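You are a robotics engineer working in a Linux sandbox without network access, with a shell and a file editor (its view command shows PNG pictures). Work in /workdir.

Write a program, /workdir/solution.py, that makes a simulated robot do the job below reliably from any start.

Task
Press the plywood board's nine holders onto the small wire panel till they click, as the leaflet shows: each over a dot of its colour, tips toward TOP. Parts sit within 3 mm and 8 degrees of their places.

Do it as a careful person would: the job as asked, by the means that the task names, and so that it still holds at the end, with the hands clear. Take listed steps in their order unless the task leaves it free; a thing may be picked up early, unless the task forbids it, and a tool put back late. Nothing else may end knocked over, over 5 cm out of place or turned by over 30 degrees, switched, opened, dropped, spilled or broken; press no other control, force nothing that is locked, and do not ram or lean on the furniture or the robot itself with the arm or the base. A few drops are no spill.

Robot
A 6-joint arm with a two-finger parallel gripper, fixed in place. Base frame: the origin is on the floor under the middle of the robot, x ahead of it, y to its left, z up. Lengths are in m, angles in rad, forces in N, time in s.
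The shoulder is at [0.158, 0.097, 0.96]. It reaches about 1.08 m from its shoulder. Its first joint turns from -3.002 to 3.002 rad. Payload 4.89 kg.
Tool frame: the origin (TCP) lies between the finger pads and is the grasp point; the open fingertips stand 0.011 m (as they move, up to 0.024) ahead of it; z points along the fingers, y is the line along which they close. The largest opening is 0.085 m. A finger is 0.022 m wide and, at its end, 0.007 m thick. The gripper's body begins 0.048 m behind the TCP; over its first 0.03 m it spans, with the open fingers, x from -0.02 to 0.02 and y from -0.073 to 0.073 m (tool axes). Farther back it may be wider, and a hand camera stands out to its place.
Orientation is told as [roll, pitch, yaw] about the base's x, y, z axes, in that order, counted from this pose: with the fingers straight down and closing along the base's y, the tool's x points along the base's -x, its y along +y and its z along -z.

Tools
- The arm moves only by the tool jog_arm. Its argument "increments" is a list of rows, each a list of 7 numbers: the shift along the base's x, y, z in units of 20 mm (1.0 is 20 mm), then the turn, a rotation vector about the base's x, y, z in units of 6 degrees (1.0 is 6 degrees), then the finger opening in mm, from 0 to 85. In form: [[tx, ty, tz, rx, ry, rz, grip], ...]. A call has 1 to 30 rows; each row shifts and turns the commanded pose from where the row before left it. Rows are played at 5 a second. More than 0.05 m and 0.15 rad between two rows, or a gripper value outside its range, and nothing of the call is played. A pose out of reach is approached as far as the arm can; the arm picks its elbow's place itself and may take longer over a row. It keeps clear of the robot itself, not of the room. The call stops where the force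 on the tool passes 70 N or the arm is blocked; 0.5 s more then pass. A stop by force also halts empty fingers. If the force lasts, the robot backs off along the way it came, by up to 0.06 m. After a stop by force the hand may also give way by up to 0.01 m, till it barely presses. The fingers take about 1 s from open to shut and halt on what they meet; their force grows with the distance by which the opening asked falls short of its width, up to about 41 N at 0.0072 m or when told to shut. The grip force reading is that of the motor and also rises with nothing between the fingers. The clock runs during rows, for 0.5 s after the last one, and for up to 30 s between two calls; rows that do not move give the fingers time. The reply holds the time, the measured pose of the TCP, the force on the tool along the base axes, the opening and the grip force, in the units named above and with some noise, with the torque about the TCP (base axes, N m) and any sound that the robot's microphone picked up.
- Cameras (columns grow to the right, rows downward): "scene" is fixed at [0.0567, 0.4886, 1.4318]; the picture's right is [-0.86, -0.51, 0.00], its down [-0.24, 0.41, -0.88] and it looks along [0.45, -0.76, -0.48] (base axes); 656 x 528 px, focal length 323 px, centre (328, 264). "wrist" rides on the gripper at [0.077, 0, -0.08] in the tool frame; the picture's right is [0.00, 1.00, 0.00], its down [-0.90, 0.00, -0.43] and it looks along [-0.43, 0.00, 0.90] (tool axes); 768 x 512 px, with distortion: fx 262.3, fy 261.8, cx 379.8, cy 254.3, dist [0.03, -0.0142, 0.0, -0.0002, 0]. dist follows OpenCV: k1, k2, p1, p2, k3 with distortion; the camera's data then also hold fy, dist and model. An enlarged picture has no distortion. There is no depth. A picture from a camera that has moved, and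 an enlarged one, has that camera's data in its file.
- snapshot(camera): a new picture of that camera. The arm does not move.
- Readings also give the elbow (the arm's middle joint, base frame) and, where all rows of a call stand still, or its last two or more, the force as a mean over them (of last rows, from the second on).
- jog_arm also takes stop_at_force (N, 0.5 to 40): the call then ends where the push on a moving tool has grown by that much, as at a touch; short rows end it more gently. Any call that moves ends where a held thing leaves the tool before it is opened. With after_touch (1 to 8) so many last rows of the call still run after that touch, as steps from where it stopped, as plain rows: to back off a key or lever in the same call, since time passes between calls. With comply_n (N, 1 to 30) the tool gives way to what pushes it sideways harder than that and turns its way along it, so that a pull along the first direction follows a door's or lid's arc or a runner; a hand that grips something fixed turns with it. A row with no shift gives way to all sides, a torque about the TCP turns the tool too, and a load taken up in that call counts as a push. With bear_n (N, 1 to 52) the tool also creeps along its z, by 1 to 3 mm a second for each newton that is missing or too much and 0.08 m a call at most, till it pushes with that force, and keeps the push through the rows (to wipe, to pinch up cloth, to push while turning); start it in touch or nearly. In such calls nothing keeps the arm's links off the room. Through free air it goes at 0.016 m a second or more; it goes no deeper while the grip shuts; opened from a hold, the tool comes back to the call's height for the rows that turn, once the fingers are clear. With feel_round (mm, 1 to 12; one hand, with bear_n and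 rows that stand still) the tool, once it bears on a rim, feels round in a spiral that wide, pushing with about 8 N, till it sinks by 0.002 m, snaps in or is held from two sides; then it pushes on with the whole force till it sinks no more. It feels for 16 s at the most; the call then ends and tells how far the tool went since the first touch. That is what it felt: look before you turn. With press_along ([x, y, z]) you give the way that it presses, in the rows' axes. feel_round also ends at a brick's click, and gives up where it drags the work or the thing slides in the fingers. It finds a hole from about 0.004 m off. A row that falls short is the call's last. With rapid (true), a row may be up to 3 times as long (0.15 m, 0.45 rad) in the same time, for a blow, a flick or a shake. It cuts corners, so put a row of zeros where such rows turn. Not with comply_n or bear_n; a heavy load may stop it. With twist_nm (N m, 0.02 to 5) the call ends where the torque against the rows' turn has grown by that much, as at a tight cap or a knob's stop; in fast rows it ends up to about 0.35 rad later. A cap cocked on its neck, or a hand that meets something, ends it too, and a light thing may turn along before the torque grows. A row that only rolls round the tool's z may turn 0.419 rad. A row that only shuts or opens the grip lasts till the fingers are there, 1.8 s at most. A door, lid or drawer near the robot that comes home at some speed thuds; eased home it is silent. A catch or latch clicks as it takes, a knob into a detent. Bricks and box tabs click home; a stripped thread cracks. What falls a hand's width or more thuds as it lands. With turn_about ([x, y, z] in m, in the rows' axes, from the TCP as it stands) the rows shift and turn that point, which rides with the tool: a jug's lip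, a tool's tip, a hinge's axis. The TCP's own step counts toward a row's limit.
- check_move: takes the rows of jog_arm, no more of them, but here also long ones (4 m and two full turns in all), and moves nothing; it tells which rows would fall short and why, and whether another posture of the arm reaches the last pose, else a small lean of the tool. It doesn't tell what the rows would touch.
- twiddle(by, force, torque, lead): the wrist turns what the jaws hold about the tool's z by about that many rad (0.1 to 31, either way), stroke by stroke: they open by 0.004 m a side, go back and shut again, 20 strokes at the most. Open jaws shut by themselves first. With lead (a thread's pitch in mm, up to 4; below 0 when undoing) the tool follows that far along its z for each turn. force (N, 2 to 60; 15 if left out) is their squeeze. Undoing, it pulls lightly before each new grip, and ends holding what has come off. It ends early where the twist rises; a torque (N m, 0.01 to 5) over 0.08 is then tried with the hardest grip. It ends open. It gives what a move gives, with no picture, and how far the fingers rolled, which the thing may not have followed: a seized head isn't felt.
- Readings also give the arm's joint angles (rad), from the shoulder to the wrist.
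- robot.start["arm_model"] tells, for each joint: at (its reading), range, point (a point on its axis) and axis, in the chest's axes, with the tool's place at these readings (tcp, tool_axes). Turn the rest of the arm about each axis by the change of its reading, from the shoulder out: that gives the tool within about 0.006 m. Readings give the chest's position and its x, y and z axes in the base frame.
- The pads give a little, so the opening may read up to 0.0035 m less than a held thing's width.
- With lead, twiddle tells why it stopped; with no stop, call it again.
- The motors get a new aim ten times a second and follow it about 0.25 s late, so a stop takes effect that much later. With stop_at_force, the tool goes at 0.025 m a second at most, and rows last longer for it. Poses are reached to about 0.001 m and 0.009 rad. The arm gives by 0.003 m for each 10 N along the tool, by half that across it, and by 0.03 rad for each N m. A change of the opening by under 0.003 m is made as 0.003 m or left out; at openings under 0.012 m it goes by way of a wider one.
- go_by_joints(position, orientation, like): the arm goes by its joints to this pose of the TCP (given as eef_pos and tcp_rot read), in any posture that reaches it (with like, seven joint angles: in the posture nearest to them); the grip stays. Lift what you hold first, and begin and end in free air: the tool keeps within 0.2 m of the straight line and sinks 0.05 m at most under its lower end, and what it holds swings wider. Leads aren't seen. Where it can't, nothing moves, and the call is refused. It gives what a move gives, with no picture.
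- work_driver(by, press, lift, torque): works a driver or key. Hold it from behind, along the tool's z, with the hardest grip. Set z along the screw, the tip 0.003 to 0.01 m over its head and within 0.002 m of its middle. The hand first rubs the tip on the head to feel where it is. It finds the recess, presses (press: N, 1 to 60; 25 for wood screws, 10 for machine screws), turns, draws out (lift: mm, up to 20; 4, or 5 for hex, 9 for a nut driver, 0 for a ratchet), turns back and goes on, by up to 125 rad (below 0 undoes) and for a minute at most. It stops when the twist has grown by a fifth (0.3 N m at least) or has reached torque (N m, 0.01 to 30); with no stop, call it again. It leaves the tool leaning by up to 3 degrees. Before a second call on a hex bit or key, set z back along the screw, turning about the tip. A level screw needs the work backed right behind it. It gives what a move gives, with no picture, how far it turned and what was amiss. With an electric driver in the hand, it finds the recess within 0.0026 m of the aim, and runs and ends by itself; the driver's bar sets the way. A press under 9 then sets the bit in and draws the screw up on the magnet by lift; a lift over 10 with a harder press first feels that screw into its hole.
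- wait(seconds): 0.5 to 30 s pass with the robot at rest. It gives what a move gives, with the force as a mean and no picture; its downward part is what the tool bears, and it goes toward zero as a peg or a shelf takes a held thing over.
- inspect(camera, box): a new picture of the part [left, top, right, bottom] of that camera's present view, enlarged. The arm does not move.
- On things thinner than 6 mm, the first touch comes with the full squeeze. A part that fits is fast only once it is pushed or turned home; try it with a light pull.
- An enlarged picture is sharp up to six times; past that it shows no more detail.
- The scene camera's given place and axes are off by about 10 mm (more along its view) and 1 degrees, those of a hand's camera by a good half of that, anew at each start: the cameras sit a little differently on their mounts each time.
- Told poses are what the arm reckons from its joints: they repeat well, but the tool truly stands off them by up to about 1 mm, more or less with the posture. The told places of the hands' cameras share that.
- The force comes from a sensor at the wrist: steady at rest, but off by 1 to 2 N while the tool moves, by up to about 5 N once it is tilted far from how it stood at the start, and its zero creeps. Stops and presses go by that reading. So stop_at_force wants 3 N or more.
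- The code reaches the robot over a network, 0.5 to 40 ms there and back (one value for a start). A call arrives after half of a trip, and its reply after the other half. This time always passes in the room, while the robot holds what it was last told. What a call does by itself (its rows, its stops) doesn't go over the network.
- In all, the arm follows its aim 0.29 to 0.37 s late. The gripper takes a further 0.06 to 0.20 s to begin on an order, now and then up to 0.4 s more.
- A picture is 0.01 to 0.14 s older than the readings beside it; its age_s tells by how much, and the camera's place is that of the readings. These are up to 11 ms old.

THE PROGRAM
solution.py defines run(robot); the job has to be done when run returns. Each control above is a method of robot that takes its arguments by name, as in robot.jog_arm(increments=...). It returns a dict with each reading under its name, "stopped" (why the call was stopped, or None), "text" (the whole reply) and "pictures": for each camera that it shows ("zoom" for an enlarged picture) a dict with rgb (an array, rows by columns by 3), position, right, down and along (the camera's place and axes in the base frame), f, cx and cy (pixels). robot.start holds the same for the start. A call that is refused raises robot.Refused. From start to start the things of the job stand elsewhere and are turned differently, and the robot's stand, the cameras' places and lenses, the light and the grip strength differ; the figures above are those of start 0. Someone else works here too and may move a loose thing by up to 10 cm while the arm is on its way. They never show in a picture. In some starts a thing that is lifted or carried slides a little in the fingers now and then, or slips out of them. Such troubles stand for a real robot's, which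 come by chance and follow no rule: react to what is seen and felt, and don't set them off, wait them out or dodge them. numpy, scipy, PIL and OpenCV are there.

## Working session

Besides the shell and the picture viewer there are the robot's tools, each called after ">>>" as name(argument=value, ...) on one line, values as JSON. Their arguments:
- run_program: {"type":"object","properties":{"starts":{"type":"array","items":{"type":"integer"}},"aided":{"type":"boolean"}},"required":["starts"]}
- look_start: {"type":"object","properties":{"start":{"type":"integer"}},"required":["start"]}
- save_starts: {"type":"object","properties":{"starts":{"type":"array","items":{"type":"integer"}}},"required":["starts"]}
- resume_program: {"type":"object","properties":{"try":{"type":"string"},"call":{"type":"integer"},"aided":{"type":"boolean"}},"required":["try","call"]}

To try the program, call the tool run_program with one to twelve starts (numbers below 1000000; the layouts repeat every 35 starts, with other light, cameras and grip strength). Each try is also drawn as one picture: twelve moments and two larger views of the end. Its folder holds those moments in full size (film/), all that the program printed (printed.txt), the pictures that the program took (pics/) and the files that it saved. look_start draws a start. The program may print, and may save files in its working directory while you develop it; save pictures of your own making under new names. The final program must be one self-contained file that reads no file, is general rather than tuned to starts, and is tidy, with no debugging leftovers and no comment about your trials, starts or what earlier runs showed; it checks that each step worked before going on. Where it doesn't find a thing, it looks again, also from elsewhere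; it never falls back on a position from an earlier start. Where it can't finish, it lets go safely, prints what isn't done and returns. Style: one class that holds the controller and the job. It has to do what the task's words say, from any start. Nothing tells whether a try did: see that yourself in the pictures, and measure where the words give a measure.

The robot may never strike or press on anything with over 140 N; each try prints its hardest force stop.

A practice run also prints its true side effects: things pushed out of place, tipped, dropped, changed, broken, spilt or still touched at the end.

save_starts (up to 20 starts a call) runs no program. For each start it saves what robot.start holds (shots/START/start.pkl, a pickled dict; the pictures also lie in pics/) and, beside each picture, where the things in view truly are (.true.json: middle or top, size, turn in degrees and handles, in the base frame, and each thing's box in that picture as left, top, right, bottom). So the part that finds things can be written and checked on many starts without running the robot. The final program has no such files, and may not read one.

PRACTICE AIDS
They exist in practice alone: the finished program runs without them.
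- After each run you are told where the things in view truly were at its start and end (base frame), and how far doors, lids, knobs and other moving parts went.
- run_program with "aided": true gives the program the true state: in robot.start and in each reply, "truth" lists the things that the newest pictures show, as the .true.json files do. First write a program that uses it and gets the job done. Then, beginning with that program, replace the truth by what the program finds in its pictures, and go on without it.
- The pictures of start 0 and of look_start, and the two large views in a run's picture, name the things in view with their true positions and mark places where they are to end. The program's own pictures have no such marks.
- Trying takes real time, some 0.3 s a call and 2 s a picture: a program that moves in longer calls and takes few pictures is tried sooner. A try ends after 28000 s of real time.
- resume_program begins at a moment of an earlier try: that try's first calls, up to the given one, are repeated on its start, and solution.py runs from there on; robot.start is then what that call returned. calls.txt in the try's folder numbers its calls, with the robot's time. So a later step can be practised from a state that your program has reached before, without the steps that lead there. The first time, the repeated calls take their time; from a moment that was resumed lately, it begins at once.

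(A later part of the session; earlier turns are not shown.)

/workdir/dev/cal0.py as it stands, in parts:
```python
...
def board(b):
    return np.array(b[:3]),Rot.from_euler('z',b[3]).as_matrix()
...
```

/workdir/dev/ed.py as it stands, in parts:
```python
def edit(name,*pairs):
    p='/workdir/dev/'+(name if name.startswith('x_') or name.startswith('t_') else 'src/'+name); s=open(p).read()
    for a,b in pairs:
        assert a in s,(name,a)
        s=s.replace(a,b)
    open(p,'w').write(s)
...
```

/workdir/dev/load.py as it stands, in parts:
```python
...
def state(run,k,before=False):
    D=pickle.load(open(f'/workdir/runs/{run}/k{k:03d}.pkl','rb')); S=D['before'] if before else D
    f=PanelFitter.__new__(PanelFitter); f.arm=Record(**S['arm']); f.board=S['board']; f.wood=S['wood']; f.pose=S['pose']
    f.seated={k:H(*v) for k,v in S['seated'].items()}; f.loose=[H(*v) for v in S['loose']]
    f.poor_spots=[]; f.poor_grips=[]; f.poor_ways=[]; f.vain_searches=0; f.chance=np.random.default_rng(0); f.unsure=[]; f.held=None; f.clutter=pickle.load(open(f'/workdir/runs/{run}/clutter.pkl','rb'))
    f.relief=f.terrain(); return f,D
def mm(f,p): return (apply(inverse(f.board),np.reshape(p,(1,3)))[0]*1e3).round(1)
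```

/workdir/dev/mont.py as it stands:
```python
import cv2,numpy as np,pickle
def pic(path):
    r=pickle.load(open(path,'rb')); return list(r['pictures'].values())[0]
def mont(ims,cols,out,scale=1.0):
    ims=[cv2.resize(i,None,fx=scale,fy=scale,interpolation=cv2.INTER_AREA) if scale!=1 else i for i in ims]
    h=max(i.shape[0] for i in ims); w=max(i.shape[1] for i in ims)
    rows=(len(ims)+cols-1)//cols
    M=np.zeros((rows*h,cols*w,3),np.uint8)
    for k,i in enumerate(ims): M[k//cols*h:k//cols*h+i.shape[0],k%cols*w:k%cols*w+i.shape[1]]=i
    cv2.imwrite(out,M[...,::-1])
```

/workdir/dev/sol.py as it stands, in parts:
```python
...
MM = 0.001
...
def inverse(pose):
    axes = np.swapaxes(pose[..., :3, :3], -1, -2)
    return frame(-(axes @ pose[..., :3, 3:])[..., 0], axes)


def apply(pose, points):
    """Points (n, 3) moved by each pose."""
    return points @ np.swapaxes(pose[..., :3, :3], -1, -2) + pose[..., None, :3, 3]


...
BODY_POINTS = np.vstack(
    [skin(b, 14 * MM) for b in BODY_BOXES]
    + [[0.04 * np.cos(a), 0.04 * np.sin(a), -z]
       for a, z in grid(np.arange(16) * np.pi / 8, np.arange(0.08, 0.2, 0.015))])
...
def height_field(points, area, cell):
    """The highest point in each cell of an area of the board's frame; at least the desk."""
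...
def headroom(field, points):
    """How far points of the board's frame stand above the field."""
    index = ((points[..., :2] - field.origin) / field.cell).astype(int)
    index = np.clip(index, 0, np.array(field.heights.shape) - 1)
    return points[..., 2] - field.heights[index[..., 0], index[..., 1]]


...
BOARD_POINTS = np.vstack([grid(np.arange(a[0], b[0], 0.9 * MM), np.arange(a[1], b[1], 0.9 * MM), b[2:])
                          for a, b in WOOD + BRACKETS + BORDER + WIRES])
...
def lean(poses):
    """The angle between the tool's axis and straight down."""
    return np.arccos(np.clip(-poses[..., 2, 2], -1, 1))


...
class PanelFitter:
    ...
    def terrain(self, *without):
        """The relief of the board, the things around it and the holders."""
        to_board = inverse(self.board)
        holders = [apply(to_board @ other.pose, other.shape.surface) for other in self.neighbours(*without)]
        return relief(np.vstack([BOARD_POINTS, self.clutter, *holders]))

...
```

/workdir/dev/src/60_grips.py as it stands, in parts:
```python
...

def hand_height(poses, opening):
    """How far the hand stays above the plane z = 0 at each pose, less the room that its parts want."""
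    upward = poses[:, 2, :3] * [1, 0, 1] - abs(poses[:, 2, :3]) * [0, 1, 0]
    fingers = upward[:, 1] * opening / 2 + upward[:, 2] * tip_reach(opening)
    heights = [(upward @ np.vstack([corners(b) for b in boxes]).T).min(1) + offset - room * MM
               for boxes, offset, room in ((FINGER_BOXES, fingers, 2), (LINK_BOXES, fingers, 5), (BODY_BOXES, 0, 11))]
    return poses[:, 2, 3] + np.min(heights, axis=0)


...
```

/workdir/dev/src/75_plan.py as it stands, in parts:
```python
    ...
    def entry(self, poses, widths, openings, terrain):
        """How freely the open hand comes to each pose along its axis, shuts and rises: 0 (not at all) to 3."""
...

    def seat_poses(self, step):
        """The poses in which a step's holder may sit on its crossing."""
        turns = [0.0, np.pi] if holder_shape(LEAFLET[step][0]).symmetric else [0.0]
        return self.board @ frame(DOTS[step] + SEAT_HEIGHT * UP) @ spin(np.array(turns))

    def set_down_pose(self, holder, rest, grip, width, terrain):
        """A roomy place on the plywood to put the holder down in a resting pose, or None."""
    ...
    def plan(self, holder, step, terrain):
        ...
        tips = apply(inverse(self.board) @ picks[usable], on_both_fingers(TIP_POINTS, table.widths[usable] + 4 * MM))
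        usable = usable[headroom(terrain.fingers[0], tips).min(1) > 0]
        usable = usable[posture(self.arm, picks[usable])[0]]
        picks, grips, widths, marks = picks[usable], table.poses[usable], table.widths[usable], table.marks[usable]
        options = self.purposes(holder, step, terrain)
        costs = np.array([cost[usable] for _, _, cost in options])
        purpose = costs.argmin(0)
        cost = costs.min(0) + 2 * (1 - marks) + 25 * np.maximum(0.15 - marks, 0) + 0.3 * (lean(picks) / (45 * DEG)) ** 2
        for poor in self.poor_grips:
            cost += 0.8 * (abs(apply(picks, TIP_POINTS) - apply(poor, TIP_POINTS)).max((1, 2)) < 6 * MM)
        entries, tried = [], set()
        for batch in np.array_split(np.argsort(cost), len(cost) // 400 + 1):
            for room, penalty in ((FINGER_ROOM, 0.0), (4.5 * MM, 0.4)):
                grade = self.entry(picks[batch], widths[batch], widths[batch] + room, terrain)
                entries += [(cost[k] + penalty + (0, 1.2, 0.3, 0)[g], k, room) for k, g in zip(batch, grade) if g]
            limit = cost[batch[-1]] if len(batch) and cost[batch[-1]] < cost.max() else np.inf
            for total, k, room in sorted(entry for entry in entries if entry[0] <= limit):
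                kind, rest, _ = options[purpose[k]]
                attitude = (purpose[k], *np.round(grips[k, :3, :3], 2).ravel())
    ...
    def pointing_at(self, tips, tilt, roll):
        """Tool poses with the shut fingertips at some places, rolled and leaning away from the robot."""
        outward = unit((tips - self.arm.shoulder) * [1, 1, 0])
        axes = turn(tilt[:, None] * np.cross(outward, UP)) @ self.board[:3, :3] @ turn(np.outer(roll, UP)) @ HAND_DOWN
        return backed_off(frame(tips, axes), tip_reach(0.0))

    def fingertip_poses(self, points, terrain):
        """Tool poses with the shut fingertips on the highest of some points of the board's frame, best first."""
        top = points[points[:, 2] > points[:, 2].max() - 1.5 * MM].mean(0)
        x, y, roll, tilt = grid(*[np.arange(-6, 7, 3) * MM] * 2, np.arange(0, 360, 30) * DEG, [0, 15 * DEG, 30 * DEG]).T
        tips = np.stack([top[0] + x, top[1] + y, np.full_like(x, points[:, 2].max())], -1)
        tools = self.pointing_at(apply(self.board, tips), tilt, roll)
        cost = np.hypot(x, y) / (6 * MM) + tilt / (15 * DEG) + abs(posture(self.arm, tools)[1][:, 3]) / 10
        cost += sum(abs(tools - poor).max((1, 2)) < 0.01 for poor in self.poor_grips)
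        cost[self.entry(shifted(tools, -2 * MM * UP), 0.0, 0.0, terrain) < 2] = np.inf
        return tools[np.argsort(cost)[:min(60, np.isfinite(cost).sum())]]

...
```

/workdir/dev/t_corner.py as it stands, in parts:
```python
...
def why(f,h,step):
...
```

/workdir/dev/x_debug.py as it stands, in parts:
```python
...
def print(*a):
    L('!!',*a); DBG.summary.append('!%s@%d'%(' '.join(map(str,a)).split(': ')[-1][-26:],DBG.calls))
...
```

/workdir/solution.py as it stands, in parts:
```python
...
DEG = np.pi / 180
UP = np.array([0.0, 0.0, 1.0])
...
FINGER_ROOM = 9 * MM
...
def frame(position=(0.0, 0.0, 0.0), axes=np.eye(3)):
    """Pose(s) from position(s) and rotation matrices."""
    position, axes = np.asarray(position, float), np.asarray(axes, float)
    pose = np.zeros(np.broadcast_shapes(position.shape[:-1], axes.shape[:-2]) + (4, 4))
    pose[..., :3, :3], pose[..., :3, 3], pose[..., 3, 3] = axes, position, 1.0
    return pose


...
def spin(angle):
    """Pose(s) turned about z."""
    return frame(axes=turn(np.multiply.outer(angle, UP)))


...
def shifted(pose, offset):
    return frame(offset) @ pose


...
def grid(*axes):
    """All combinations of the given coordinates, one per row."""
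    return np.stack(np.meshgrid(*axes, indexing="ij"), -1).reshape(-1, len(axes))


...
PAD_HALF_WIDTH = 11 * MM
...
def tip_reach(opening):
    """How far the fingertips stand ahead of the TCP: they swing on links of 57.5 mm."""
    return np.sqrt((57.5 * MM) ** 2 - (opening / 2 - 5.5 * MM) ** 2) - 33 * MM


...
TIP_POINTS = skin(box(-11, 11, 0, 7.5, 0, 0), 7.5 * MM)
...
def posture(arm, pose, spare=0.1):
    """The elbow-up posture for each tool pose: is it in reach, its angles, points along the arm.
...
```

```bash
cd /workdir; cat > /tmp/c.py <<'E'
from t_corner import *
f,D=state('040_start30',10)
h=[h for h in f.loose if h.colour=='green'][0]
P,W,M,res=why(f,h,3)
t=f.terrain(h)
ok=np.all([w for j,w in res.items() if j!='body'],axis=0)
local=inverse(f.board)@P[ok]
pts=apply(local,BODY_POINTS); hr=headroom(t.body,pts)
from scipy.spatial import cKDTree
cl=np.vstack([f.clutter,BOARD_POINTS])
tree=cKDTree(cl)
o=np.argsort(-hr.min(1))
d=np.array([tree.query(p)[0].min() for p in pts])
for k in list(o[:5])+list(np.argsort(-d)[:8]):
    j=hr[k].argmin()
    print(round(hr[k].min()*1e3,1),'dist',round(d[k]*1e3,1),BODY_POINTS[j]*1e3,pts[k,j]*1e3,'lean',np.degrees(lean(local[k])).round(),'mark',M[ok][k].round(2),'y',local[k,:3,1],'z',local[k,:3,2],'x',local[k,:3,0])
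import matplotlib
E
cd dev; export OMP_NUM_THREADS=1 PYTHONPATH=.:$PYTHONPATH; python3 /tmp/c.py
cat > /tmp/d.py <<'E'
from load import *
f,D=state('040_start30',10)
hf=height_field(np.vstack([f.clutter,BOARD_POINTS]+[apply(inverse(f.board)@h.pose,h.shape.surface) for h in f.loose]),np.array([[0.1,-0.15],[0.55,0.3]]),2.5*MM)
im=cv2.applyColorMap(np.uint8(np.clip(np.sqrt((hf.heights+0.01)/0.25),0,1)*255).T[::-1],cv2.COLORMAP_JET)
im=cv2.resize(im,None,fx=4,fy=4,interpolation=cv2.INTER_NEAREST)
e=cv2.imread(sorted(glob.glob('/workdir/runs/040_start30/film/*'))[0]); e=cv2.resize(e,None,fx=720/e.shape[0],fy=720/e.shape[0])
cv2.imwrite('/workdir/v/a.png',np.hstack([im,e]))
print(f.clutter[f.clutter[:,0]>0.3].max(0))
E
python3 /tmp/d.py; ls ../runs/040_start30/film ../runs/040_start30/pics | head -40
```

```text
lean ok 31298
tips ok 11106
 reach spare 0.1 2678
 reach spare 0.05 2750
 reach spare 0.0 2792
 reach spare -0.05 2840
   reach 2552 all others ok: 159 best mark 0.8260493744515347 leans [12.56 16.03 27.84]
   arm 7900 all others ok: 0 best mark 0.0 leans 
   links 5068 all others ok: 0 best mark 0.0 leans 
   body 910 all others ok: 760 best mark 0.9941789297068273 leans [17.44 32.44 57.44]
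   fingers 9476 all others ok: 0 best mark 0.0 leans 
fingers ok by axis [np.int64(0), np.int64(7804), np.int64(1672)]
-103.8 dist 0.7 [  6.67 -73.   -48.  ] [362.43 100.79  55.1 ] lean 47.0 mark 0.14 y [-0.99 -0.17 -0.  ] z [-0.12  0.73 -0.68] x [ 0.11 -0.67 -0.74]
-103.8 dist 1.4 [ -6.67  73.   -48.  ] [362.43 100.79  55.1 ] lean 47.0 mark 0.14 y [0.99 0.17 0.  ] z [-0.12  0.73 -0.68] x [-0.11  0.67  0.74]
-104.4 dist 0.9 [ 20. -73. -48.] [364.2   90.44  40.66] lean 52.0 mark 0.08 y [-0.99 -0.17 -0.  ] z [-0.13  0.78 -0.61] x [ 0.1  -0.6  -0.79]
-104.4 dist 0.9 [-20.  73. -48.] [364.2   90.44  40.66] lean 52.0 mark 0.08 y [0.99 0.17 0.  ] z [-0.13  0.78 -0.61] x [-0.1   0.6   0.79]
-105.3 dist 0.3 [-20.  73. -48.] [364.    91.61  39.75] lean 52.0 mark 0.11 y [0.99 0.17 0.  ] z [-0.13  0.78 -0.61] x [-0.1   0.6   0.79]
-146.9 dist 5.3 [ 20.  73. -48.] [353.28 154.67  76.1 ] lean 22.0 mark 0.29 y [0.99 0.17 0.  ] z [-0.06  0.38 -0.92] x [-0.15  0.91  0.38]
-146.9 dist 5.3 [-20. -73. -48.] [353.28 154.67  76.1 ] lean 22.0 mark 0.29 y [-0.99 -0.17 -0.  ] z [-0.06  0.38 -0.92] x [ 0.15 -0.91 -0.38]
-147.9 dist 4.9 [-20. -73. -48.] [353.67 152.39  75.15] lean 22.0 mark 0.53 y [-0.99 -0.17 -0.  ] z [-0.06  0.38 -0.92] x [ 0.15 -0.91 -0.38]
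-147.9 dist 4.9 [ 20.  73. -48.] [353.67 152.39  75.15] lean 22.0 mark 0.53 y [0.99 0.17 0.  ] z [-0.06  0.38 -0.92] x [-0.15  0.91  0.38]
-140.0 dist 4.8 [ 20.  73. -48.] [353.75 151.85  83.03] lean 22.0 mark 0.08 y [0.99 0.17 0.  ] z [-0.06  0.38 -0.92] x [-0.15  0.91  0.38]
-140.0 dist 4.8 [-20. -73. -48.] [353.75 151.85  83.03] lean 22.0 mark 0.08 y [-0.99 -0.17 -0.  ] z [-0.06  0.38 -0.92] x [ 0.15 -0.91 -0.38]
-149.3 dist 4.7 [ 20.  73. -48.] [353.57 152.96  73.76] lean 22.0 mark 0.54 y [0.99 0.17 0.  ] z [-0.06  0.38 -0.92] x [-0.15  0.91  0.38]
-149.3 dist 4.7 [-20. -73. -48.] [353.57 152.96  73.76] lean 22.0 mark 0.54 y [-0.99 -0.17 -0.  ] z [-0.06  0.38 -0.92] x [ 0.15 -0.91 -0.38]
[0.69 0.69 0.41]
../runs/040_start30/film:
00_0s.png
01_49s.png
02_106s.png
03_176s.png
04_278s.png
05_390s.png
06_605s.png
07_836s.png
08_1052s.png
09_1352s.png
10_1615s.png
11_1968s.png

../runs/040_start30/pics:
000_scene.json
000_scene.png
000_wrist.json
000_wrist.png
005_zoom.json
005_zoom.png
009_zoom.json
009_zoom.png
011_zoom.json
011_zoom.png
013_zoom.json
013_zoom.png
016_zoom.json
016_zoom.png
019_zoom.json
019_zoom.png
021_zoom.json
021_zoom.png
024_zoom.json
024_zoom.png
028_zoom.json
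028_zoom.png
031_zoom.json
031_zoom.png
035_zoom.jsonTraceback (most recent call last):
  File "/tmp/c.py", line 17, in <module>
    import matplotlib
ModuleNotFoundError: No module named 'matplotlib'
```

View /workdir/v/a.png

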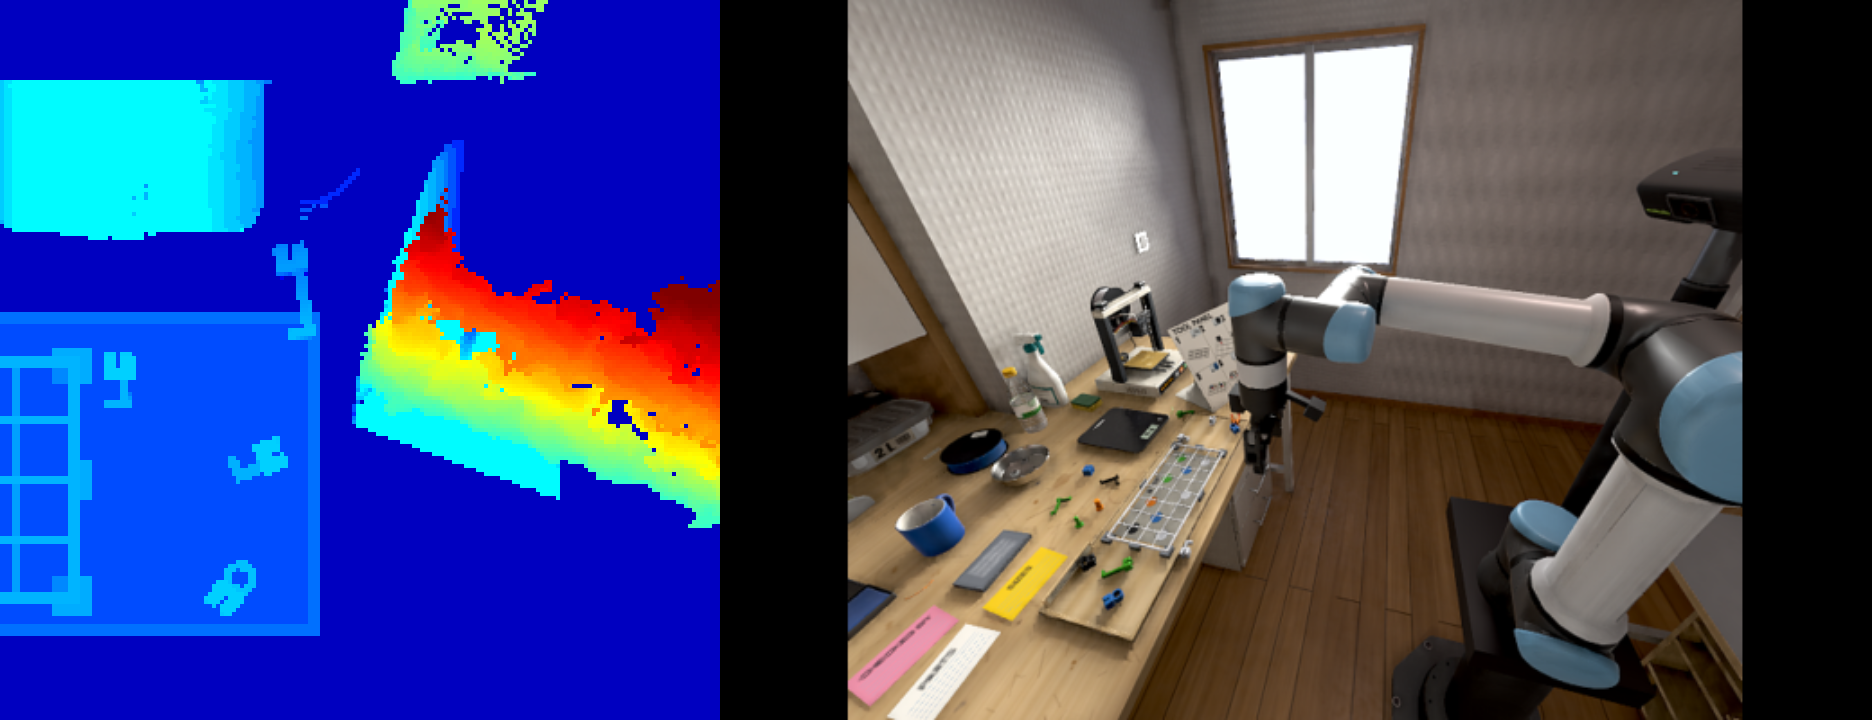

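```bash
cd /workdir; cat dev/src/10_geometry.py; cat dev/ed.py dev/x_debug.py dev/x_watch.py dev/x_quit.py dev/x_resume.py; grep -v "^ " runs/040_start30/log.txt | cut -c1-170 | sed -n 1,60p
```

```text
"""Press the nine holders onto the wire panel, in the leaflet's order.

The hand camera finds the panel by its printed dots, which also calibrate the camera's mount.
Each holder is located by fitting its shape to several views.  A holder that lies on its side is
taken with a leaning hand and stood up on the board, then taken from above, pressed onto its wire
crossing until it clicks, and checked with a look.  One that slips out of the fingers is found
again and, if it lies on the panel, threaded out from between the wires.

Poses are 4x4 matrices in the robot's base frame.  The board's frame has its origin on the plywood
under the panel's middle, y toward TOP and z up.  A holder's frame has its origin between the ends
of its legs, y toward its tips and z away from the legs.
"""
from collections import Counter
from functools import cache
from itertools import combinations, cycle, product
from types import SimpleNamespace as Record

import cv2
import numpy as np
from scipy import ndimage
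from scipy.optimize import least_squares
from scipy.spatial import ConvexHull
from scipy.spatial.transform import Rotation

MM = 0.001
DEG = np.pi / 180
UP = np.array([0.0, 0.0, 1.0])

# The leaflet's steps: the holder's colour and its wire crossing, in cells from the panel's middle.
LEAFLET = [("black", -3, 1), ("orange", -1, 1), ("green", 1, 1), ("green", 3, 1),
           ("blue", -2, 0), ("blue", 2, 0), ("white", -3, -1), ("white", 0, -1), ("white", 3, -1)]
NAMES = {"black": "caliper sleeve", "orange": "pliers fork", "green": "long clip hook",
         "blue": "pen loop", "white": "short clip hook"}
PITCH = 36.5 * MM
DOTS = np.array([[column * PITCH, row * PITCH, 0.0] for _, column, row in LEAFLET])
DOT_RADIUS = 13.5 * MM
BOARD_THICKNESS = 9 * MM
SEAT_HEIGHT = 2.2 * MM
SEARCH_AREA = np.array([[-0.43, -0.15], [0.43, 0.23]])
DESK_FRONT = -0.125
SAFE_FRONT = -0.02
HOVER = 35 * MM
TEST_LIFT = 16 * MM
FINGER_ROOM = 9 * MM
PRESS_LIMIT = 55.0


# ---------------------------------------------------------------- geometry

def unit(v):
    return v / (np.linalg.norm(v, axis=-1, keepdims=True) + 1e-12)


def dot(a, b):
    return (a * b).sum(-1)


def frame(position=(0.0, 0.0, 0.0), axes=np.eye(3)):
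    """Pose(s) from position(s) and rotation matrices."""
    position, axes = np.asarray(position, float), np.asarray(axes, float)
    pose = np.zeros(np.broadcast_shapes(position.shape[:-1], axes.shape[:-2]) + (4, 4))
    pose[..., :3, :3], pose[..., :3, 3], pose[..., 3, 3] = axes, position, 1.0
    return pose


def turn(vector):
    """Rotation matrices of rotation vectors."""
    vector = np.asarray(vector, float)
    return Rotation.from_rotvec(vector.reshape(-1, 3)).as_matrix().reshape(vector.shape + (3,))


def spin(angle):
    """Pose(s) turned about z."""
    return frame(axes=turn(np.multiply.outer(angle, UP)))


def inverse(pose):
    axes = np.swapaxes(pose[..., :3, :3], -1, -2)
    return frame(-(axes @ pose[..., :3, 3:])[..., 0], axes)


def apply(pose, points):
    """Points (n, 3) moved by each pose."""
    return points @ np.swapaxes(pose[..., :3, :3], -1, -2) + pose[..., None, :3, 3]


def shifted(pose, offset):
    return frame(offset) @ pose


def difference(a, b):
    """The shift and the rotation vector that take pose a to pose b."""
    return b[:3, 3] - a[:3, 3], Rotation.from_matrix(b[:3, :3] @ a[:3, :3].T).as_rotvec()


def grid(*axes):
    """All combinations of the given coordinates, one per row."""
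    return np.stack(np.meshgrid(*axes, indexing="ij"), -1).reshape(-1, len(axes))


def box(x0, x1, y0, y1, z0, z1):
    """The lowest and the highest corner of a box that is given in mm."""
    return np.sort(np.array([[x0, y0, z0], [x1, y1, z1]]) * MM, axis=0)


def corners(bounds):
    return grid(*bounds.T)


def skin(bounds, step):
    """Points on the surface of a box, at most a step apart."""
    points = grid(*[np.linspace(a, b, int(np.ceil((b - a) / step)) + 1) for a, b in bounds.T])
    return points[((points == bounds[0]) | (points == bounds[1])).any(1)]


def board_boxes():
    """The plywood with its rim and name plate; the panel's brackets; its frame; its wires."""
    wood = [box(-300, 300, -96, 104, -9, 0), box(-300, 300, -96, -90, 0, 4),
            box(-300, 300, 98, 104, 0, 4), box(-300, -294, -96, 104, 0, 4),
            box(294, 300, -96, 104, 0, 4), box(-290, -170, 92, 98, 0, 24)]
    brackets, border = [], []
    for a in (-1, 1):
        border += [box(-149, 149, 70 * a, 76 * a, 7, 13), box(143 * a, 149 * a, -76, 76, 7, 13)]
        brackets += [box(-12, 12, 76 * a, 82.5 * a, 0, 12), box(149 * a, 155.5 * a, -12, 12, 0, 12)]
        for b in (-1, 1):
            brackets += [box(149 * a, 155.5 * a, 60 * b, 82.5 * b, 0, 12),
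                         box(133 * a, 149 * a, 76 * b, 82.5 * b, 0, 12),
                         box(134 * a, 149 * a, 61 * b, 76 * b, 0, 7)]
    wires = [box(x - 1.5, x + 1.5, -73, 73, 7, 10) for x in np.arange(-3, 4) * PITCH / MM]
    wires += [box(-146, 146, y - 1.5, y + 1.5, 10, 13) for y in np.arange(-1, 2) * PITCH / MM]
    return wood, brackets, border, wires


def rod_axis(bounds):
    """Points along the axis of the round rod that fills a box, each with the rod's radius."""
    radius = (bounds[1] - bounds[0]).min() / 2
    first, last = bounds[0] + radius, bounds[1] - radius
    return np.linspace([*first, radius], [*last, radius], int(np.linalg.norm(last - first) / (1.2 * MM)))


WOOD, BRACKETS, BORDER, WIRES = board_boxes()
RODS = np.vstack([rod_axis(bounds) for bounds in BORDER + WIRES])
def edit(name,*pairs):
    p='/workdir/dev/'+(name if name.startswith('x_') or name.startswith('t_') else 'src/'+name); s=open(p).read()
    for a,b in pairs:
        assert a in s,(name,a)
        s=s.replace(a,b)
    open(p,'w').write(s)
def between(name,a,b,new):
    p='/workdir/dev/src/'+name; s=open(p).read(); i=s.index(a); j=s.index(b,i) if b else len(s)
    open(p,'w').write(s[:i]+new+s[j:])
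import pickle,time,functools,builtins,traceback
np.set_printoptions(precision=2,suppress=True,linewidth=200)
DBG=Record(n=0,k=0,log=open('log.txt','w'),calls=0,summary=[],f=None)
def L(*a): builtins.print(*a,file=DBG.log,flush=True)
def print(*a):
    L('!!',*a); DBG.summary.append('!%s@%d'%(' '.join(map(str,a)).split(': ')[-1][-26:],DBG.calls))
def _mm(f,p): return (apply(inverse(f.board),np.reshape(p,(1,3)))[0]*1e3).round(1)
def _h(f,h):
    z=(inverse(f.board)@h.pose)[:3,2]
    return '%s%s el%d az%d s%.2f'%(h.colour,_mm(f,middle_of(h.shape,h.pose)).round().astype(int),np.degrees(np.arcsin(np.clip(z[2],-1,1))),np.degrees(np.arctan2(z[1],z[0])),getattr(h,'score',0))
def _tell(f,m):
    if m is None: return 'NONE'
    if m.kind in ('drag','push'): return m.kind.upper()+' %s way %s c%.2f lean %d'%(_h(f,m.holder),(m.way@f.board[:3,:3]*1e3).round(),m.cost,np.degrees(lean(m.tool)))
    if m.kind=='park': return 'PARKMOVE %s c%.2f m%.2f lean %d'%(_h(f,m.holder),m.cost,m.mark,np.degrees(lean(m.holder.pose@m.grip)))
    h=m.holder; kind='SEAT' if m.kind=='seat' else 'stand' if m.place[2,2]>.9 else 'lay'
    return '%s %s c%.2f m%.2f ax%s w%.0f o%.0f lean %d>%d'%(kind,_h(f,h),m.cost,m.mark,'xyz'[abs(m.grip[:3,1]).argmax()],m.width*1e3,m.opening*1e3,np.degrees(lean(h.pose@m.grip)),np.degrees(lean(m.place@m.grip)))+(' tip%.1f'%((m.grip[2,3]-tip_reach(m.width))*1e3) if m.kind=='seat' else ' at%s'%_mm(f,m.place[:3,3])[:2].astype(int))
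def _wrap(name,after=None,before=None):
    g=getattr(PanelFitter,name)
    def w(self,*a,**k):
        DBG.f=self
        if before: before(self,*a,**k)
        r=g(self,*a,**k)
        if after: after(self,r,*a,**k)
        return r
    setattr(PanelFitter,name,w)
def _draw(f,v,hs):
    im=v.rgb.copy()
    for shape,pose in hs:
        for u in project(v,visible_edges(shape,pose,v,f.board,[])[0])[0]: cv2.circle(im,tuple((u*16).astype(int)),14,(255,0,255),-1,shift=4)
    return im[...,::-1]
def _shot(view,holder,pose,r,held):
    f=DBG.f; shape=holder.shape
    R=f.pose[:3,:3]; d=(middle_of(shape,r.pose)-middle_of(shape,pose))@R*1e3; w=np.degrees(difference(pose,r.pose)[1]@R)
    L('   sight#%d %s x1 sup %.2f d'%(DBG.n,'held' if held else 'free',r.support),d.round(1),w.round(1),'gap %.1f'%(f.gap*1e3),'SLID' if held and apart(shape,pose,r.pose)>2.5e-3 else '')
    if held and apart(shape,pose,r.pose)>2.5e-3: DBG.summary.append('~')
    cv2.imwrite('d%03d.jpg'%DBG.n,_draw(f,view,[(shape,r.pose)]))
    pickle.dump(dict(view=_slim(view),pose=pose,seen=r.pose,held=held,colour=holder.colour,board=f.board,wood=f.wood),open('d%03d.pkl'%DBG.n,'wb')); DBG.n+=1
_s0,_s1,_s2=sight,sight_in_hand,sight_wires
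def sight(view,board,holder,pose,*a,**k):
    r=_s0(view,board,holder,pose,*a,**k)
    if not DBG.f.held: _shot(view,holder,pose,r,False)
    return r
def sight_in_hand(view,board,holder):
    r=_s1(view,board,holder); _shot(view,holder,view.tool@holder.in_hand,r,True); return r
def sight_wires(view,board,hs,c):
    r=_s2(view,board,hs,c); L('   wires %.2f'%r[1],((apply(inverse(board)@r[0],c[None])[0]-c)*1e3).round(1)); return r
def _slim(v): return dict(jpg=cv2.imencode('.jpg',v.rgb,[1,97])[1],**{k:getattr(v,k) for k in ('pose','focal','centre','tool','gap')})
def _state(f): return dict(board=f.board,arm=vars(f.arm),wood=f.wood,loose=[(h.colour,h.pose) for h in f.loose],seated={k:(h.colour,h.pose) for k,h in f.seated.items()},pose=f.pose)
def _views(f,r,*a,**k): DBG.views=r; DBG.before=_state(f)
def _looked(f,r,place=None,*a,**k):
    vs=DBG.views
    L('  %s#%d call %d'%('look' if place is not None else 'SURVEY',DBG.k,DBG.calls),'' if place is None else _mm(f,place).round(),len(vs),'views:',' | '.join(_h(f,h) for h in f.loose if place is None or np.linalg.norm(middle_of(h.shape,h.pose)-place)<.08))
    if vs: cv2.imwrite('k%03d.jpg'%DBG.k,np.hstack([_draw(f,v,[(h.shape,h.pose) for h in f.loose]) for v in vs]))
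    pickle.dump(dict(views=[_slim(v) for v in vs],place=place,before=DBG.before,**_state(f)),open('k%03d.pkl'%DBG.k,'wb')); DBG.k+=1
def _pick(f,m):
    L(' t%.0f call %d'%(f.reply['clock'],DBG.calls),_tell(f,m)); DBG.summary.append(m.holder.colour[:3]+('D' if m.kind=='drag' else 'K' if m.kind=='push' else 'P' if m.kind=='park' else 'S' if m.kind=='seat' else 'u' if m.place[2,2]>.9 else 'l'))
def _load(f,r,force,*a,**k):
    L('   load',force,'F',(np.array(f.reply['wrist_force'])-f.zero).round(1),'at',(_mm(f,(f.pose@f.held.in_hand if f.held else f.pose)[:3,3])-DOTS[DBG.step]*1e3).round(1),f.clicked,'gap %.1f'%(f.gap*1e3))
def _note(f,r,reply):
    if reply.get('stopped') and 'as was asked' not in reply['stopped']: L('   STOP call',DBG.calls,reply['stopped'],'gap %.1f'%(f.gap*1e3),np.round(reply['wrist_force'],1))
    if reply.get('heard') not in (None,'snap'): L('   HEARD',reply['heard'])
_wrap('views_from',_views); _wrap('look_closely',_looked); _wrap('pick_up',None,_pick); _wrap('drag',None,_pick); _wrap('push',None,_pick); _wrap('press_on_top',None,lambda f,h: print('TOP PRESS')); _wrap('load_to',_load); _wrap('note',_note)
_wrap('survey',lambda f,r,*a,**k:(setattr(DBG,'views',r),_looked(f,r)))
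_wrap('advance',None,lambda f,step,*a,**k:(setattr(DBG,'step',step),L('STEP',step+1,'call',DBG.calls)))
_wrap('plan',lambda f,r,h,*a,**k: L('    plan NONE',_h(f,h)) if r is None else None)
_wrap('learn_desk',lambda f,r: pickle.dump(f.clutter.astype(np.float32),open('clutter.pkl','wb')))
_wrap('sits_at',lambda f,r,*a: None if r else print('DOUBT'))
def _wo(f,r):
    if r: a,b=[inverse(f.board)@p@f.held.in_hand for p in (f.pose,r[11])]; L('   WAY',((middle_of(f.held.shape,b)-middle_of(f.held.shape,a))*1e3).round(),np.degrees(difference(a,b)[1]).round()); DBG.summary.append('W')
_wrap('way_out',_wo)
_wrap('park',None,lambda f: print('PARK')); _wrap('put_down_by_touch',None,lambda f: print('BY TOUCH'))
_wrap('feel_to',lambda f,r,p,*a,**k: L('   feel short %.1f'%(r*1e3),((f.pose[:3,3]-p)*1e3).round(1),'F',np.round(f.reply['wrist_force'],1),'stop' if f.reply['stopped'] else ''))
class _Count:
    def __init__(s,r): s.r=r; s.start=r.start; s.Refused=r.Refused
    def __getattr__(s,n):
        g=getattr(s.r,n)
        def w(*a,**k): DBG.calls+=1; return g(*a,**k)
        return w
_run=run
def run(robot):
    t=time.time()
    try: _run(_Count(robot))
    except Exception: L(traceback.format_exc()); DBG.summary.append('CRASH '+traceback.format_exc().strip().split(chr(10))[-1][-80:])
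    builtins.print('seated',len(DBG.f.seated),'real %.0f'%(time.time()-t),'calls',DBG.calls,'rss',__import__('resource').getrusage(0).ru_maxrss//1024,' '.join(DBG.summary).replace('slipped out of the fingers','slip')[-600:])

def _attempt(self,action,*a):
    DBG.f=self
    def g(*a):
        try: action(*a)
        except (ValueError,IndexError,cv2.error): L(traceback.format_exc()); DBG.summary.append('BUG'); raise
    return _attempt0(self,g,*a)
_attempt0=PanelFitter.attempt; PanelFitter.attempt=_attempt
class Abort(Exception): pass
DBG.t0=time.time(); DBG.panel=None; DBG.truth=[]; DBG.cap=5400; DBG.watch=True; DBG.lastp=None
_ga0=_Count.__getattr__
def _ga1(s,n):
    g=_ga0(s,n)
    def w(*a,**k):
        if time.time()-DBG.t0>DBG.cap: raise Abort('time cap')
        r=g(*a,**k); f=DBG.f
        if n=='inspect' and r.get('truth') and f is not None and f.wood is not None:
            DBG.truth=r['truth']
            for t in r['truth']:
                if t['name']=='small wire panel':
                    p=_mm(f,np.array(t['centre']))
                    if DBG.panel is None: DBG.panel=p; L('PANEL',t)
                    if DBG.lastp is None or abs(p-DBG.lastp).max()>.5: L('PANEL at',p,t['yaw'],t.get('tilt'),t['foot_top_z'],'call',DBG.calls); DBG.lastp=p
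                    if DBG.watch and abs(p-DBG.panel).max()>2.5:
                        cv2.imwrite('abort.jpg',np.asarray(r['pictures']['zoom']['rgb'])[...,2::-1]); raise Abort('panel moved %s call %d'%(p,DBG.calls))
                if t['name'] in NAMES.values() and t['centre'][2]<.5: raise Abort('on floor')
        return r
    return w
_Count.__getattr__=_ga1
def _tr(f,r,place):
    L('     true:',' | '.join('%s%s t%s'%(t['name'][:6],_mm(f,np.array(t['centre'])).round().astype(int),t.get('tilt')) for t in DBG.truth if t['name'] in NAMES.values() and np.linalg.norm(np.array(t['centre'])-place)<.06))
_wrap('look_closely',_tr)
def _quit(f,step,*a,**k):
    if sum('way to grip' in s or 'grip the ' in s for s in DBG.summary)>=3: raise Abort('no way x3')
_wrap('advance',None,_quit)
def _restore(robot,run,k):
    D=pickle.load(open(f'/workdir/runs/{run}/k{k:03d}.pkl','rb')); H=lambda c,p: Record(colour=c,shape=holder_shape(c),pose=p,score=1.5,support=.9)
    global arm_measures
    arm_measures=lambda start: Record(**D['arm'])
    r=robot.snapshot(camera='wrist'); s=robot.wait(seconds=0.5); robot.start={**s,'pictures':r['pictures']}
    f=PanelFitter(robot); v=D['views'][0]; f.mount_error=inverse(f.mount)@inverse(v['tool'])@v['pose']; f.opening=f.gap
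    f.board,f.wood=D['board'],D['wood']; f.seated={k:H(*v) for k,v in D['seated'].items()}; f.loose=[H(*v) for v in D['loose']]
    f.clutter=pickle.load(open(f'/workdir/runs/{run}/clutter.pkl','rb')); f.relief=f.terrain(); DBG.step=len(f.seated)
    return f,D
def _which(robot,cases):
    for run,k in cases:
        D=pickle.load(open(f'/workdir/runs/{run}/k{k:03d}.pkl','rb'))
        if np.linalg.norm(D['pose'][:3,3]-robot.start['eef_pos'])<.003: return run,k
PANEL {'name': 'small wire panel', 'centre': [0.851, -0.02, 0.879], 'size': [0.298, 0.152, 0.006], 'yaw': -90.0, 'tilt': 0, 'foot_top_z': [0.876, 0.882]}
PANEL at [-0.2  0.1 10.2] -90.0 0 [0.876, 0.882] call 40
STEP 1 call 62
STEP 1 call 89
STEP 1 call 116
STEP 2 call 155
STEP 2 call 184
STEP 2 call 211
STEP 3 call 256
STEP 3 call 284
STEP 3 call 311
STEP 4 call 350
STEP 4 call 366
STEP 4 call 391
STEP 4 call 407
STEP 4 call 424
STEP 4 call 440
STEP 4 call 457
STEP 4 call 473
STEP 4 call 487
STEP 4 call 512
STEP 4 call 528
STEP 4 call 545
STEP 4 call 561
STEP 4 call 577
STEP 4 call 594
STEP 4 call 611
STEP 4 call 627
STEP 4 call 643
STEP 4 call 659
STEP 4 call 676
!! Setback: there is no way to grip the long clip hook
STEP 4 call 685
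STEP 4 call 701
STEP 4 call 718
STEP 4 call 734
STEP 4 call 750
!! Setback: there is no way to grip the long clip hook
STEP 4 call 759
!! Setback: there is no way to grip the long clip hook
Traceback (most recent call last):
<run_path>.Abort: no way x3
```

```bash
cd /workdir; awk '/STEP 4 call 350/,/STEP 4 call 473/' runs/040_start30/log.txt | grep -v "plan NONE" | cut -c1-170; grep -E "DRAG|look#" runs/040_start31/log.txt | cut -c1-150 | head -40; grep -c DRAG runs/0[123]*/log.txt | grep -v ":0" | tr '\n' ' '
```

```text
STEP 4 call 350
  look#10 call 359 [286. 118.   4.] 3 views: green[286 118   4] el12 az-80 s1.53
     true: long c[286 117   6] t77
 t605 call 359 DRAG green[286 118   4] el12 az-80 s1.53 way [-63.  -0.   0.] c6.43 lean 14
   feel short 1.6 [-0.1 -0.6  1.5] F [1.5 0.  1.4] stop
STEP 4 call 366
  look#11 call 375 [254. 118.   4.] 3 views: green[284 120   4] el11 az-76 s1.75
     true: long c[285 120   5] t78
  look#12 call 384 [284. 120.   4.] 3 views: green[284 120   4] el11 az-76 s1.62
     true: long c[285 120   5] t78
 t696 call 384 DRAG green[284 120   4] el11 az-76 s1.62 way [-6.  6.  0.] c13.79 lean 14
   feel short 2.3 [0.9 0.1 2.1] F [1.1 0.5 1.3] stop
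STEP 4 call 391
  look#13 call 400 [281. 123.   4.] 3 views: green[284 122   4] el10 az-72 s1.78
     true: long c[285 122   5] t79
 t750 call 400 DRAG green[284 122   4] el10 az-72 s1.78 way [ 8. -4.  0.] c13.79 lean 29
   feel short 5.1 [ 0.2 -0.5  5. ] F [2.1 0.3 1.2] stop
STEP 4 call 407
  look#14 call 416 [288. 120.   4.] 3 views: green[283 123   4] el10 az-66 s1.62
     true: long c[283 123   5] t79
 t804 call 416 DRAG green[283 123   4] el10 az-66 s1.62 way [-6. -6.  0.] c13.79 lean 14
   feel short 4.0 [ 0.1 -0.3  4. ] F [1.  0.7 0.5] stop
STEP 4 call 424
  look#15 call 433 [280. 119.   4.] 3 views: green[283 123   4] el10 az-72 s1.75
     true: long c[283 123   5] t79
 t859 call 433 DRAG green[283 123   4] el10 az-72 s1.75 way [9. 2. 0.] c13.79 lean 29
   feel short 5.0 [-0.7 -0.2  5. ] F [2.  0.  0.5] stop
STEP 4 call 440
  look#16 call 449 [287. 124.   4.] 3 views: green[284 123   4] el10 az-66 s1.76
     true: long c[285 123   5] t79
 t909 call 449 DRAG green[284 123   4] el10 az-66 s1.76 way [-63.  -0.   0.] c6.02 lean 14
   feel short 4.3 [0.1 0.6 4.3] F [1.  0.3 0.6] stop
STEP 4 call 457
  look#17 call 466 [253. 123.   4.] 3 views: green[281 125   4] el10 az-75 s1.74
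     true: long c[281 125   5] t79
 t967 call 466 DRAG green[281 125   4] el10 az-75 s1.74 way [-6.  6.  0.] c13.79 lean 14
   feel short 5.0 [ 0.3 -0.6  4.9] F [1.1 0.  0.6] stop
STEP 4 call 473
  look#1 call 70 [-264.   79.    8.] 3 views: black[-264   79    8] el0 az-88 s1.35
  look#2 call 83 [-264.   79.    8.] 3 views: black[-214   48    8] el0 az-96 s1.68
  look#3 call 92 [-214.   48.    8.] 3 views: blue[-253   -8    8] el0 az165 s1.69 | green[-166   83    8] el0 az63 s1.66 | white[-180    2    9] el0 
  look#4 call 113 [-221.   46.   10.] 3 views: blue[-253   -8    8] el0 az165 s1.69 | green[-166   83    8] el0 az63 s1.66 | white[-180    2    9] el0
  look#5 call 140 [-230.   44.   12.] 3 views: blue[-253   -8    8] el0 az165 s1.69 | green[-166   83    8] el0 az63 s1.66 | white[-180    2    9] el0
  look#6 call 176 [222. 116.   3.] 3 views: blue[217  61   8] el0 az78 s1.70 | orange[222 116   3] el1 az-20 s1.81
 t282 call 176 DRAG orange[222 116   3] el1 az-20 s1.81 way [-2.  9.  0.] c13.79 lean 0
  look#7 call 192 [221. 120.   3.] 3 views: blue[217  61   8] el0 az78 s1.70 | orange[224 116   3] el1 az-18 s1.81
 t335 call 192 DRAG orange[224 116   3] el1 az-18 s1.81 way [35.  9.  0.] c10.49 lean 0
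  look#8 call 208 [241. 120.   3.] 3 views: blue[217  61   8] el0 az78 s1.70 | orange[225 114   3] el1 az-23 s1.79
 t392 call 208 DRAG orange[225 114   3] el1 az-23 s1.79 way [-10.   6.   0.] c13.82 lean 0
  look#9 call 224 [220. 116.   3.] 3 views: blue[217  61   8] el0 az78 s1.70 | orange[222 115   3] el1 az-23 s1.81
 t446 call 224 DRAG orange[222 115   3] el1 az-23 s1.81 way [-9. -2.  0.] c13.79 lean 0
  look#10 call 240 [218. 114.   3.] 3 views: blue[217  61   8] el0 az78 s1.70 | orange[222 114   3] el0 az-28 s1.81
 t499 call 240 DRAG orange[222 114   3] el0 az-28 s1.81 way [ 6. 10.  0.] c13.82 lean 0
  look#11 call 256 [225. 119.   3.] 3 views: blue[217  61   8] el0 az78 s1.70 | orange[221 114   3] el0 az-26 s1.78
 t552 call 256 DRAG orange[221 114   3] el0 az-26 s1.78 way [-2.  9.  0.] c13.79 lean 0
  look#12 call 272 [220. 118.   3.] 3 views: blue[217  61   8] el0 az78 s1.70 | orange[221 113   3] el0 az-26 s1.81
 t594 call 272 DRAG orange[221 113   3] el0 az-26 s1.81 way [12.  3.  0.] c13.82 lean 0
  look#13 call 288 [226. 114.   3.] 3 views: blue[217  61   8] el0 az78 s1.70 | orange[216 112   3] el0 az-27 s1.78
 t642 call 288 DRAG orange[216 112   3] el0 az-27 s1.78 way [-8.  5.  0.] c13.79 lean 0
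  look#14 call 305 [213. 114.   3.] 3 views: blue[217  61   8] el0 az78 s1.70 | orange[214 113   3] el0 az-28 s1.78
 t698 call 305 DRAG orange[214 113   3] el0 az-28 s1.78 way [-2.  9.  0.] c13.79 lean 0
  look#15 call 321 [213. 118.   3.] 3 views: blue[217  61   8] el0 az78 s1.70 | orange[212 118   3] el1 az-26 s1.77
 t750 call 321 DRAG orange[212 118   3] el1 az-26 s1.77 way [-8. -4.  0.] c13.79 lean 0
  look#16 call 337 [208. 116.   3.] 3 views: blue[217  61   8] el0 az78 s1.70 | orange[214 119   3] el1 az-42 s1.79
 t802 call 337 DRAG orange[214 119   3] el1 az-42 s1.79 way [-52.  14.   0.] c11.64 lean 0
  look#17 call 353 [188. 126.   3.] 3 views: blue[217  61   8] el0 az78 s1.70 | orange[213 120   3] el1 az-43 s1.81
 t856 call 353 DRAG orange[213 120   3] el1 az-43 s1.81 way [2. 9. 0.] c13.79 lean 0
  look#18 call 369 [214. 124.   3.] 3 views: blue[217  61   8] el0 az78 s1.70 | orange[213 121   3] el1 az-44 s1.81
 t910 call 369 DRAG orange[213 121   3] el1 az-44 s1.81 way [-5.  8.  0.] c13.79 lean 0
  look#19 call 385 [210. 125.   3.] 3 views: blue[217  61   8] el0 az78 s1.70 | orange[212 120   3] el1 az-45 s1.80
  look#20 call 412 [270.  53.  13.] 3 views: blue[217  61   8] el0 az78 s1.70 | green[226  -3   7] el-6 az79 s1.62 | orange[271  53  13] el0 az-116 s1
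  look#21 call 439 [270.  -6.  22.] 3 views: orange[269  -6  22] el89 az-130 s1.81 | green[225  -3   7] el-6 az79 s1.66
  look#22 call 476 [225.  -3.   7.] 3 views: blue[217  61   8] el0 az78 s1.70 | white[200 -51  16] el89 az-92 s1.52 | green[226  -3   6] el-6 az79 s1.
  look#23 call 497 [251. -16.  10.] 3 views: white[200 -51  16] el89 az-92 s1.52 | white[179 -10   8] el0 az135 s1.79 | green[248 -13   7] el-6 az-133
  look#24 call 524 [261.  -6.  28.] 3 views: white[200 -51  16] el89 az-92 s1.52 | green[261  -6  28] el89 az-174 s1.77
  look#25 call 560 [-166.   83.    8.] 3 views: green[-165   83    8] el0 az63 s1.83
  look#26 call 588 [-220.   34.    7.] 3 views: blue[-253   -8    8] el0 az165 s1.69 | white[-180    2    9] el0 az88 s1.58 | green[-220   33    7] el
  look#27 call 615 [-270.   44.   30.] 3 views: blue[-253   -8    8] el0 az165 s1.69 | green[-267   44   28] el89 az131 s1.78
runs/011_start0/log.txt:1 runs/011_start2/log.txt:1 runs/011_start3/log.txt:1 runs/013_start3/log.txt:2 runs/013_start8/log.txt:1 runs/014_start17/log.txt:1 runs/016_start17/log.txt:7 runs/016_start37/log.txt:3 runs/019_start11/log.txt:9 runs/019_start3/log.txt:1 runs/019_start5/log.txt:4 runs/019_start8/log.txt:31 runs/020_start16/log.txt:2 runs/020_start6/log.txt:34 runs/020_start9/log.txt:38 runs/022_start9/log.txt:4 runs/024_start6/log.txt:3 runs/026_start35/log.txt:8 runs/031_start35/log.txt:1 
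```

```bash
cd /workdir; cp -r dev/src dev/src_v1
python3 - <<'E'
import sys; sys.path.insert(0,'dev')
from ed import *
edit('60_grips.py',('''def hand_height(poses, opening):''','''def pinches(holder, tools):
    """Tool poses centred on what lies between their pads, with the widths and the costs of those holds.

    A hold is good if the pads touch well inside their rims, opposite each other and near the weight.
    """
    local = apply(inverse(tools) @ holder.pose, np.vstack([holder.shape.weight_centre, holder.shape.edges]))
    weight, points = np.split(local - tip_reach(0.0) * UP, [1], axis=1)
    swept = (abs(points[..., 0]) < PAD_HALF_WIDTH + 1.2 * MM) & (points[..., 2] < 1.2 * MM)
    outward = np.where(swept, [points[..., 1], -points[..., 1]], -1.0)
    ends = outward.max(2)
    nearness = np.exp((outward - ends[..., None]) / (2 * MM))
    touch = np.einsum("snp,npk->snk", nearness / nearness.sum(2, keepdims=True), points[..., ::2])
    inside_rims = np.minimum(PAD_HALF_WIDTH - abs(touch[..., 0]), -touch[..., 1]).min(0)
    widths = ends.sum(0)
    slant = np.linalg.norm(touch[0] - touch[1], axis=1) / np.maximum(widths, MM)
    lever = np.linalg.norm(touch.mean(0) - weight[:, 0, ::2], axis=1)
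    cost = 3 * slant + lever / (25 * MM) + np.maximum(6 * MM - inside_rims, 0) / (3 * MM)
    good = (widths > 4 * MM) & (slant < 0.5) & (inside_rims > 2.5 * MM)
    return (tools @ frame(np.outer(ends[0] - ends[1], [0, 0.5, 0])))[good], widths[good], cost[good]


def hand_height(poses, opening):'''))
edit('75_plan.py',('''    def fingertip_poses(self, points, terrain):''','''    def plan_tow(self, holder):
        """A hold on any edges of a holder whose faces the hand can't get at, and a roomy place to take it to."""
        terrain, shape = self.terrain(holder), holder.shape
        along, rise, roll = grid(np.arange(4 * MM, shape.height, 5 * MM), np.arange(-9, 5, 1.5) * MM,
                                 np.arange(0, 360, 12) * DEG).T
        tips, found = apply(holder.pose, np.outer(along, UP)) + np.outer(rise, UP), []
        for tilt in np.arange(0, 50, 12) * DEG:
            tools = self.pointing_at(tips, np.full(len(tips), tilt), roll)
            for part in np.array_split(tools[posture(self.arm, tools)[0]], 8):
                found.append(pinches(holder, part))
        tools, widths, cost = map(np.concatenate, zip(*found))
        cost += 0.3 * (lean(tools) / (45 * DEG)) ** 2 + self.repeats(tools)
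        grade = self.entry(tools, widths, widths + FINGER_ROOM, terrain)
        cost += np.array([np.inf, 1.2, 0.3, 0.0])[grade]
        robot = apply(inverse(self.board), np.array([self.arm.shoulder, holder.pose[:3, 3]]))
        rest = spin(-np.arctan2(*(robot[0] - robot[1])[1::-1])) @ frame(axes=self.board[:3, :3].T @ holder.pose[:3, :3])
        rest = shifted(rest, (2 * MM - apply(rest, shape.corners)[:, 2].min()) * UP)
        for k in np.argsort(cost)[:min(8, np.count_nonzero(grade))]:
            grip = inverse(holder.pose) @ tools[k]
            place = self.set_down_pose(holder, rest, grip, widths[k], terrain)
            if place is not None:
                return Record(kind="tow", holder=holder, grip=grip, width=widths[k], opening=widths[k] + FINGER_ROOM,
                              place=place, cost=5.0 + cost[k])
        return None

    def fingertip_poses(self, points, terrain):'''),
('''        for poor in self.poor_grips:
            cost += 0.8 * (abs(apply(picks, TIP_POINTS) - apply(poor, TIP_POINTS)).max((1, 2)) < 6 * MM)
''','''        cost += self.repeats(picks)
'''),
('''    def seat_poses(self, step):''','''    def repeats(self, tools):
        """For each tool pose, the cost of trying once more what has been tried for this step."""
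        return 0.8 * sum(abs(apply(tools - poor, TIP_POINTS)).max((1, 2)) < 6 * MM for poor in self.poor_grips)

    def seat_poses(self, step):'''))
E
cat dev/build.py
cat > dev/t_tow.py <<'E'
from load import *
import resource
def tt(f,m):
    if m is None: return 'NONE'
    t=inverse(f.board)@m.holder.pose@m.grip
    return 'TOW c%.2f w%.1f lean %d closing(holder)%s closing(board)%s tips%s to %s'%(m.cost,m.width*1e3,np.degrees(lean(t)),m.grip[:3,1],t[:3,1],(t@[0,0,tip_reach(0.),1])[:3]*1e3,mm(f,m.place[:3,3]))
if __name__=='__main__':
  for run,ks,col in (('040_start30',(10,14,17,25,30),'green'),('040_start31',(6,10,16),'orange')):
   for k in ks:
    f,D=state(run,k)
    for h in f.loose:
        if h.colour==col:
            t=time.time(); print(run,k,mm(f,h.pose[:3,3]),tt(f,f.plan_tow(h)),'%.1fs'%(time.time()-t),resource.getrusage(0).ru_maxrss//1024)
E
python3 dev/build.py; cp dev/final_v1.py solution.py; cd dev; export OMP_NUM_THREADS=1 PYTHONPATH=.:$PYTHONPATH; python3 t_tow.py
```

```text
import glob,re,sys
src=''.join(open(f).read() for f in sorted(glob.glob('/workdir/dev/src/*.py')))
src=re.sub(r'\n+(# -{20,})',r'\n\n\n\1',src); src=re.sub(r'\n+(    # -{20,})',r'\n\n\1',src)
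open('/workdir/dev/sol.py','w').write(src)
for extra in sys.argv[1:]: src+='\n\n'+open(extra).read()
open('/workdir/solution.py','w').write(src)
040_start30 10 [281.  144.9  -1.9] NONE 0.5s 172
040_start30 14 [271.8 148.3  -1.1] TOW c6.88 w21.3 lean 23 closing(holder)[-0.29  0.96  0.01] closing(board)[-0.85 -0.44 -0.3 ] tips[272.79 144.33   3.87] to [188.2   9.4  10.6] 0.7s 174
040_start30 17 [274.1 151.7  -1.3] NONE 0.5s 177
040_start30 25 [279.  151.5   0.4] TOW c7.17 w21.6 lean 23 closing(holder)[0.93 0.36 0.05] closing(board)[0.72 0.6  0.35] tips[282.38 149.13   1.85] to [209.7  73.9  12.4] 0.7s 177
040_start30 30 [283.2 150.9   0.3] NONE 0.5s 177
040_start31 6 [201.3 124.    2.5] TOW c5.14 w52.3 lean 0 closing(holder)[0.38 0.24 0.9 ] closing(board)[0.99 0.1  0.  ] tips[222.98 122.27  -4.78] to [253.3  69.   14.6] 1.3s 177
040_start31 10 [202.4 125.    3.2] TOW c5.52 w52.0 lean 0 closing(holder)[0.31 0.23 0.92] closing(board)[ 0.99 -0.1  -0.  ] tips[223.9  121.22  -5.83] to [252.1   7.7  15.2] 1.3s 177
040_start31 16 [197.5 134.1   2.4] TOW c5.49 w52.3 lean 11 closing(holder)[0.47 0.36 0.81] closing(board)[ 0.99 -0.11  0.05] tips[216.64 123.69  -4.31] to [255.3  71.1  14.5] 1.1s 177
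```

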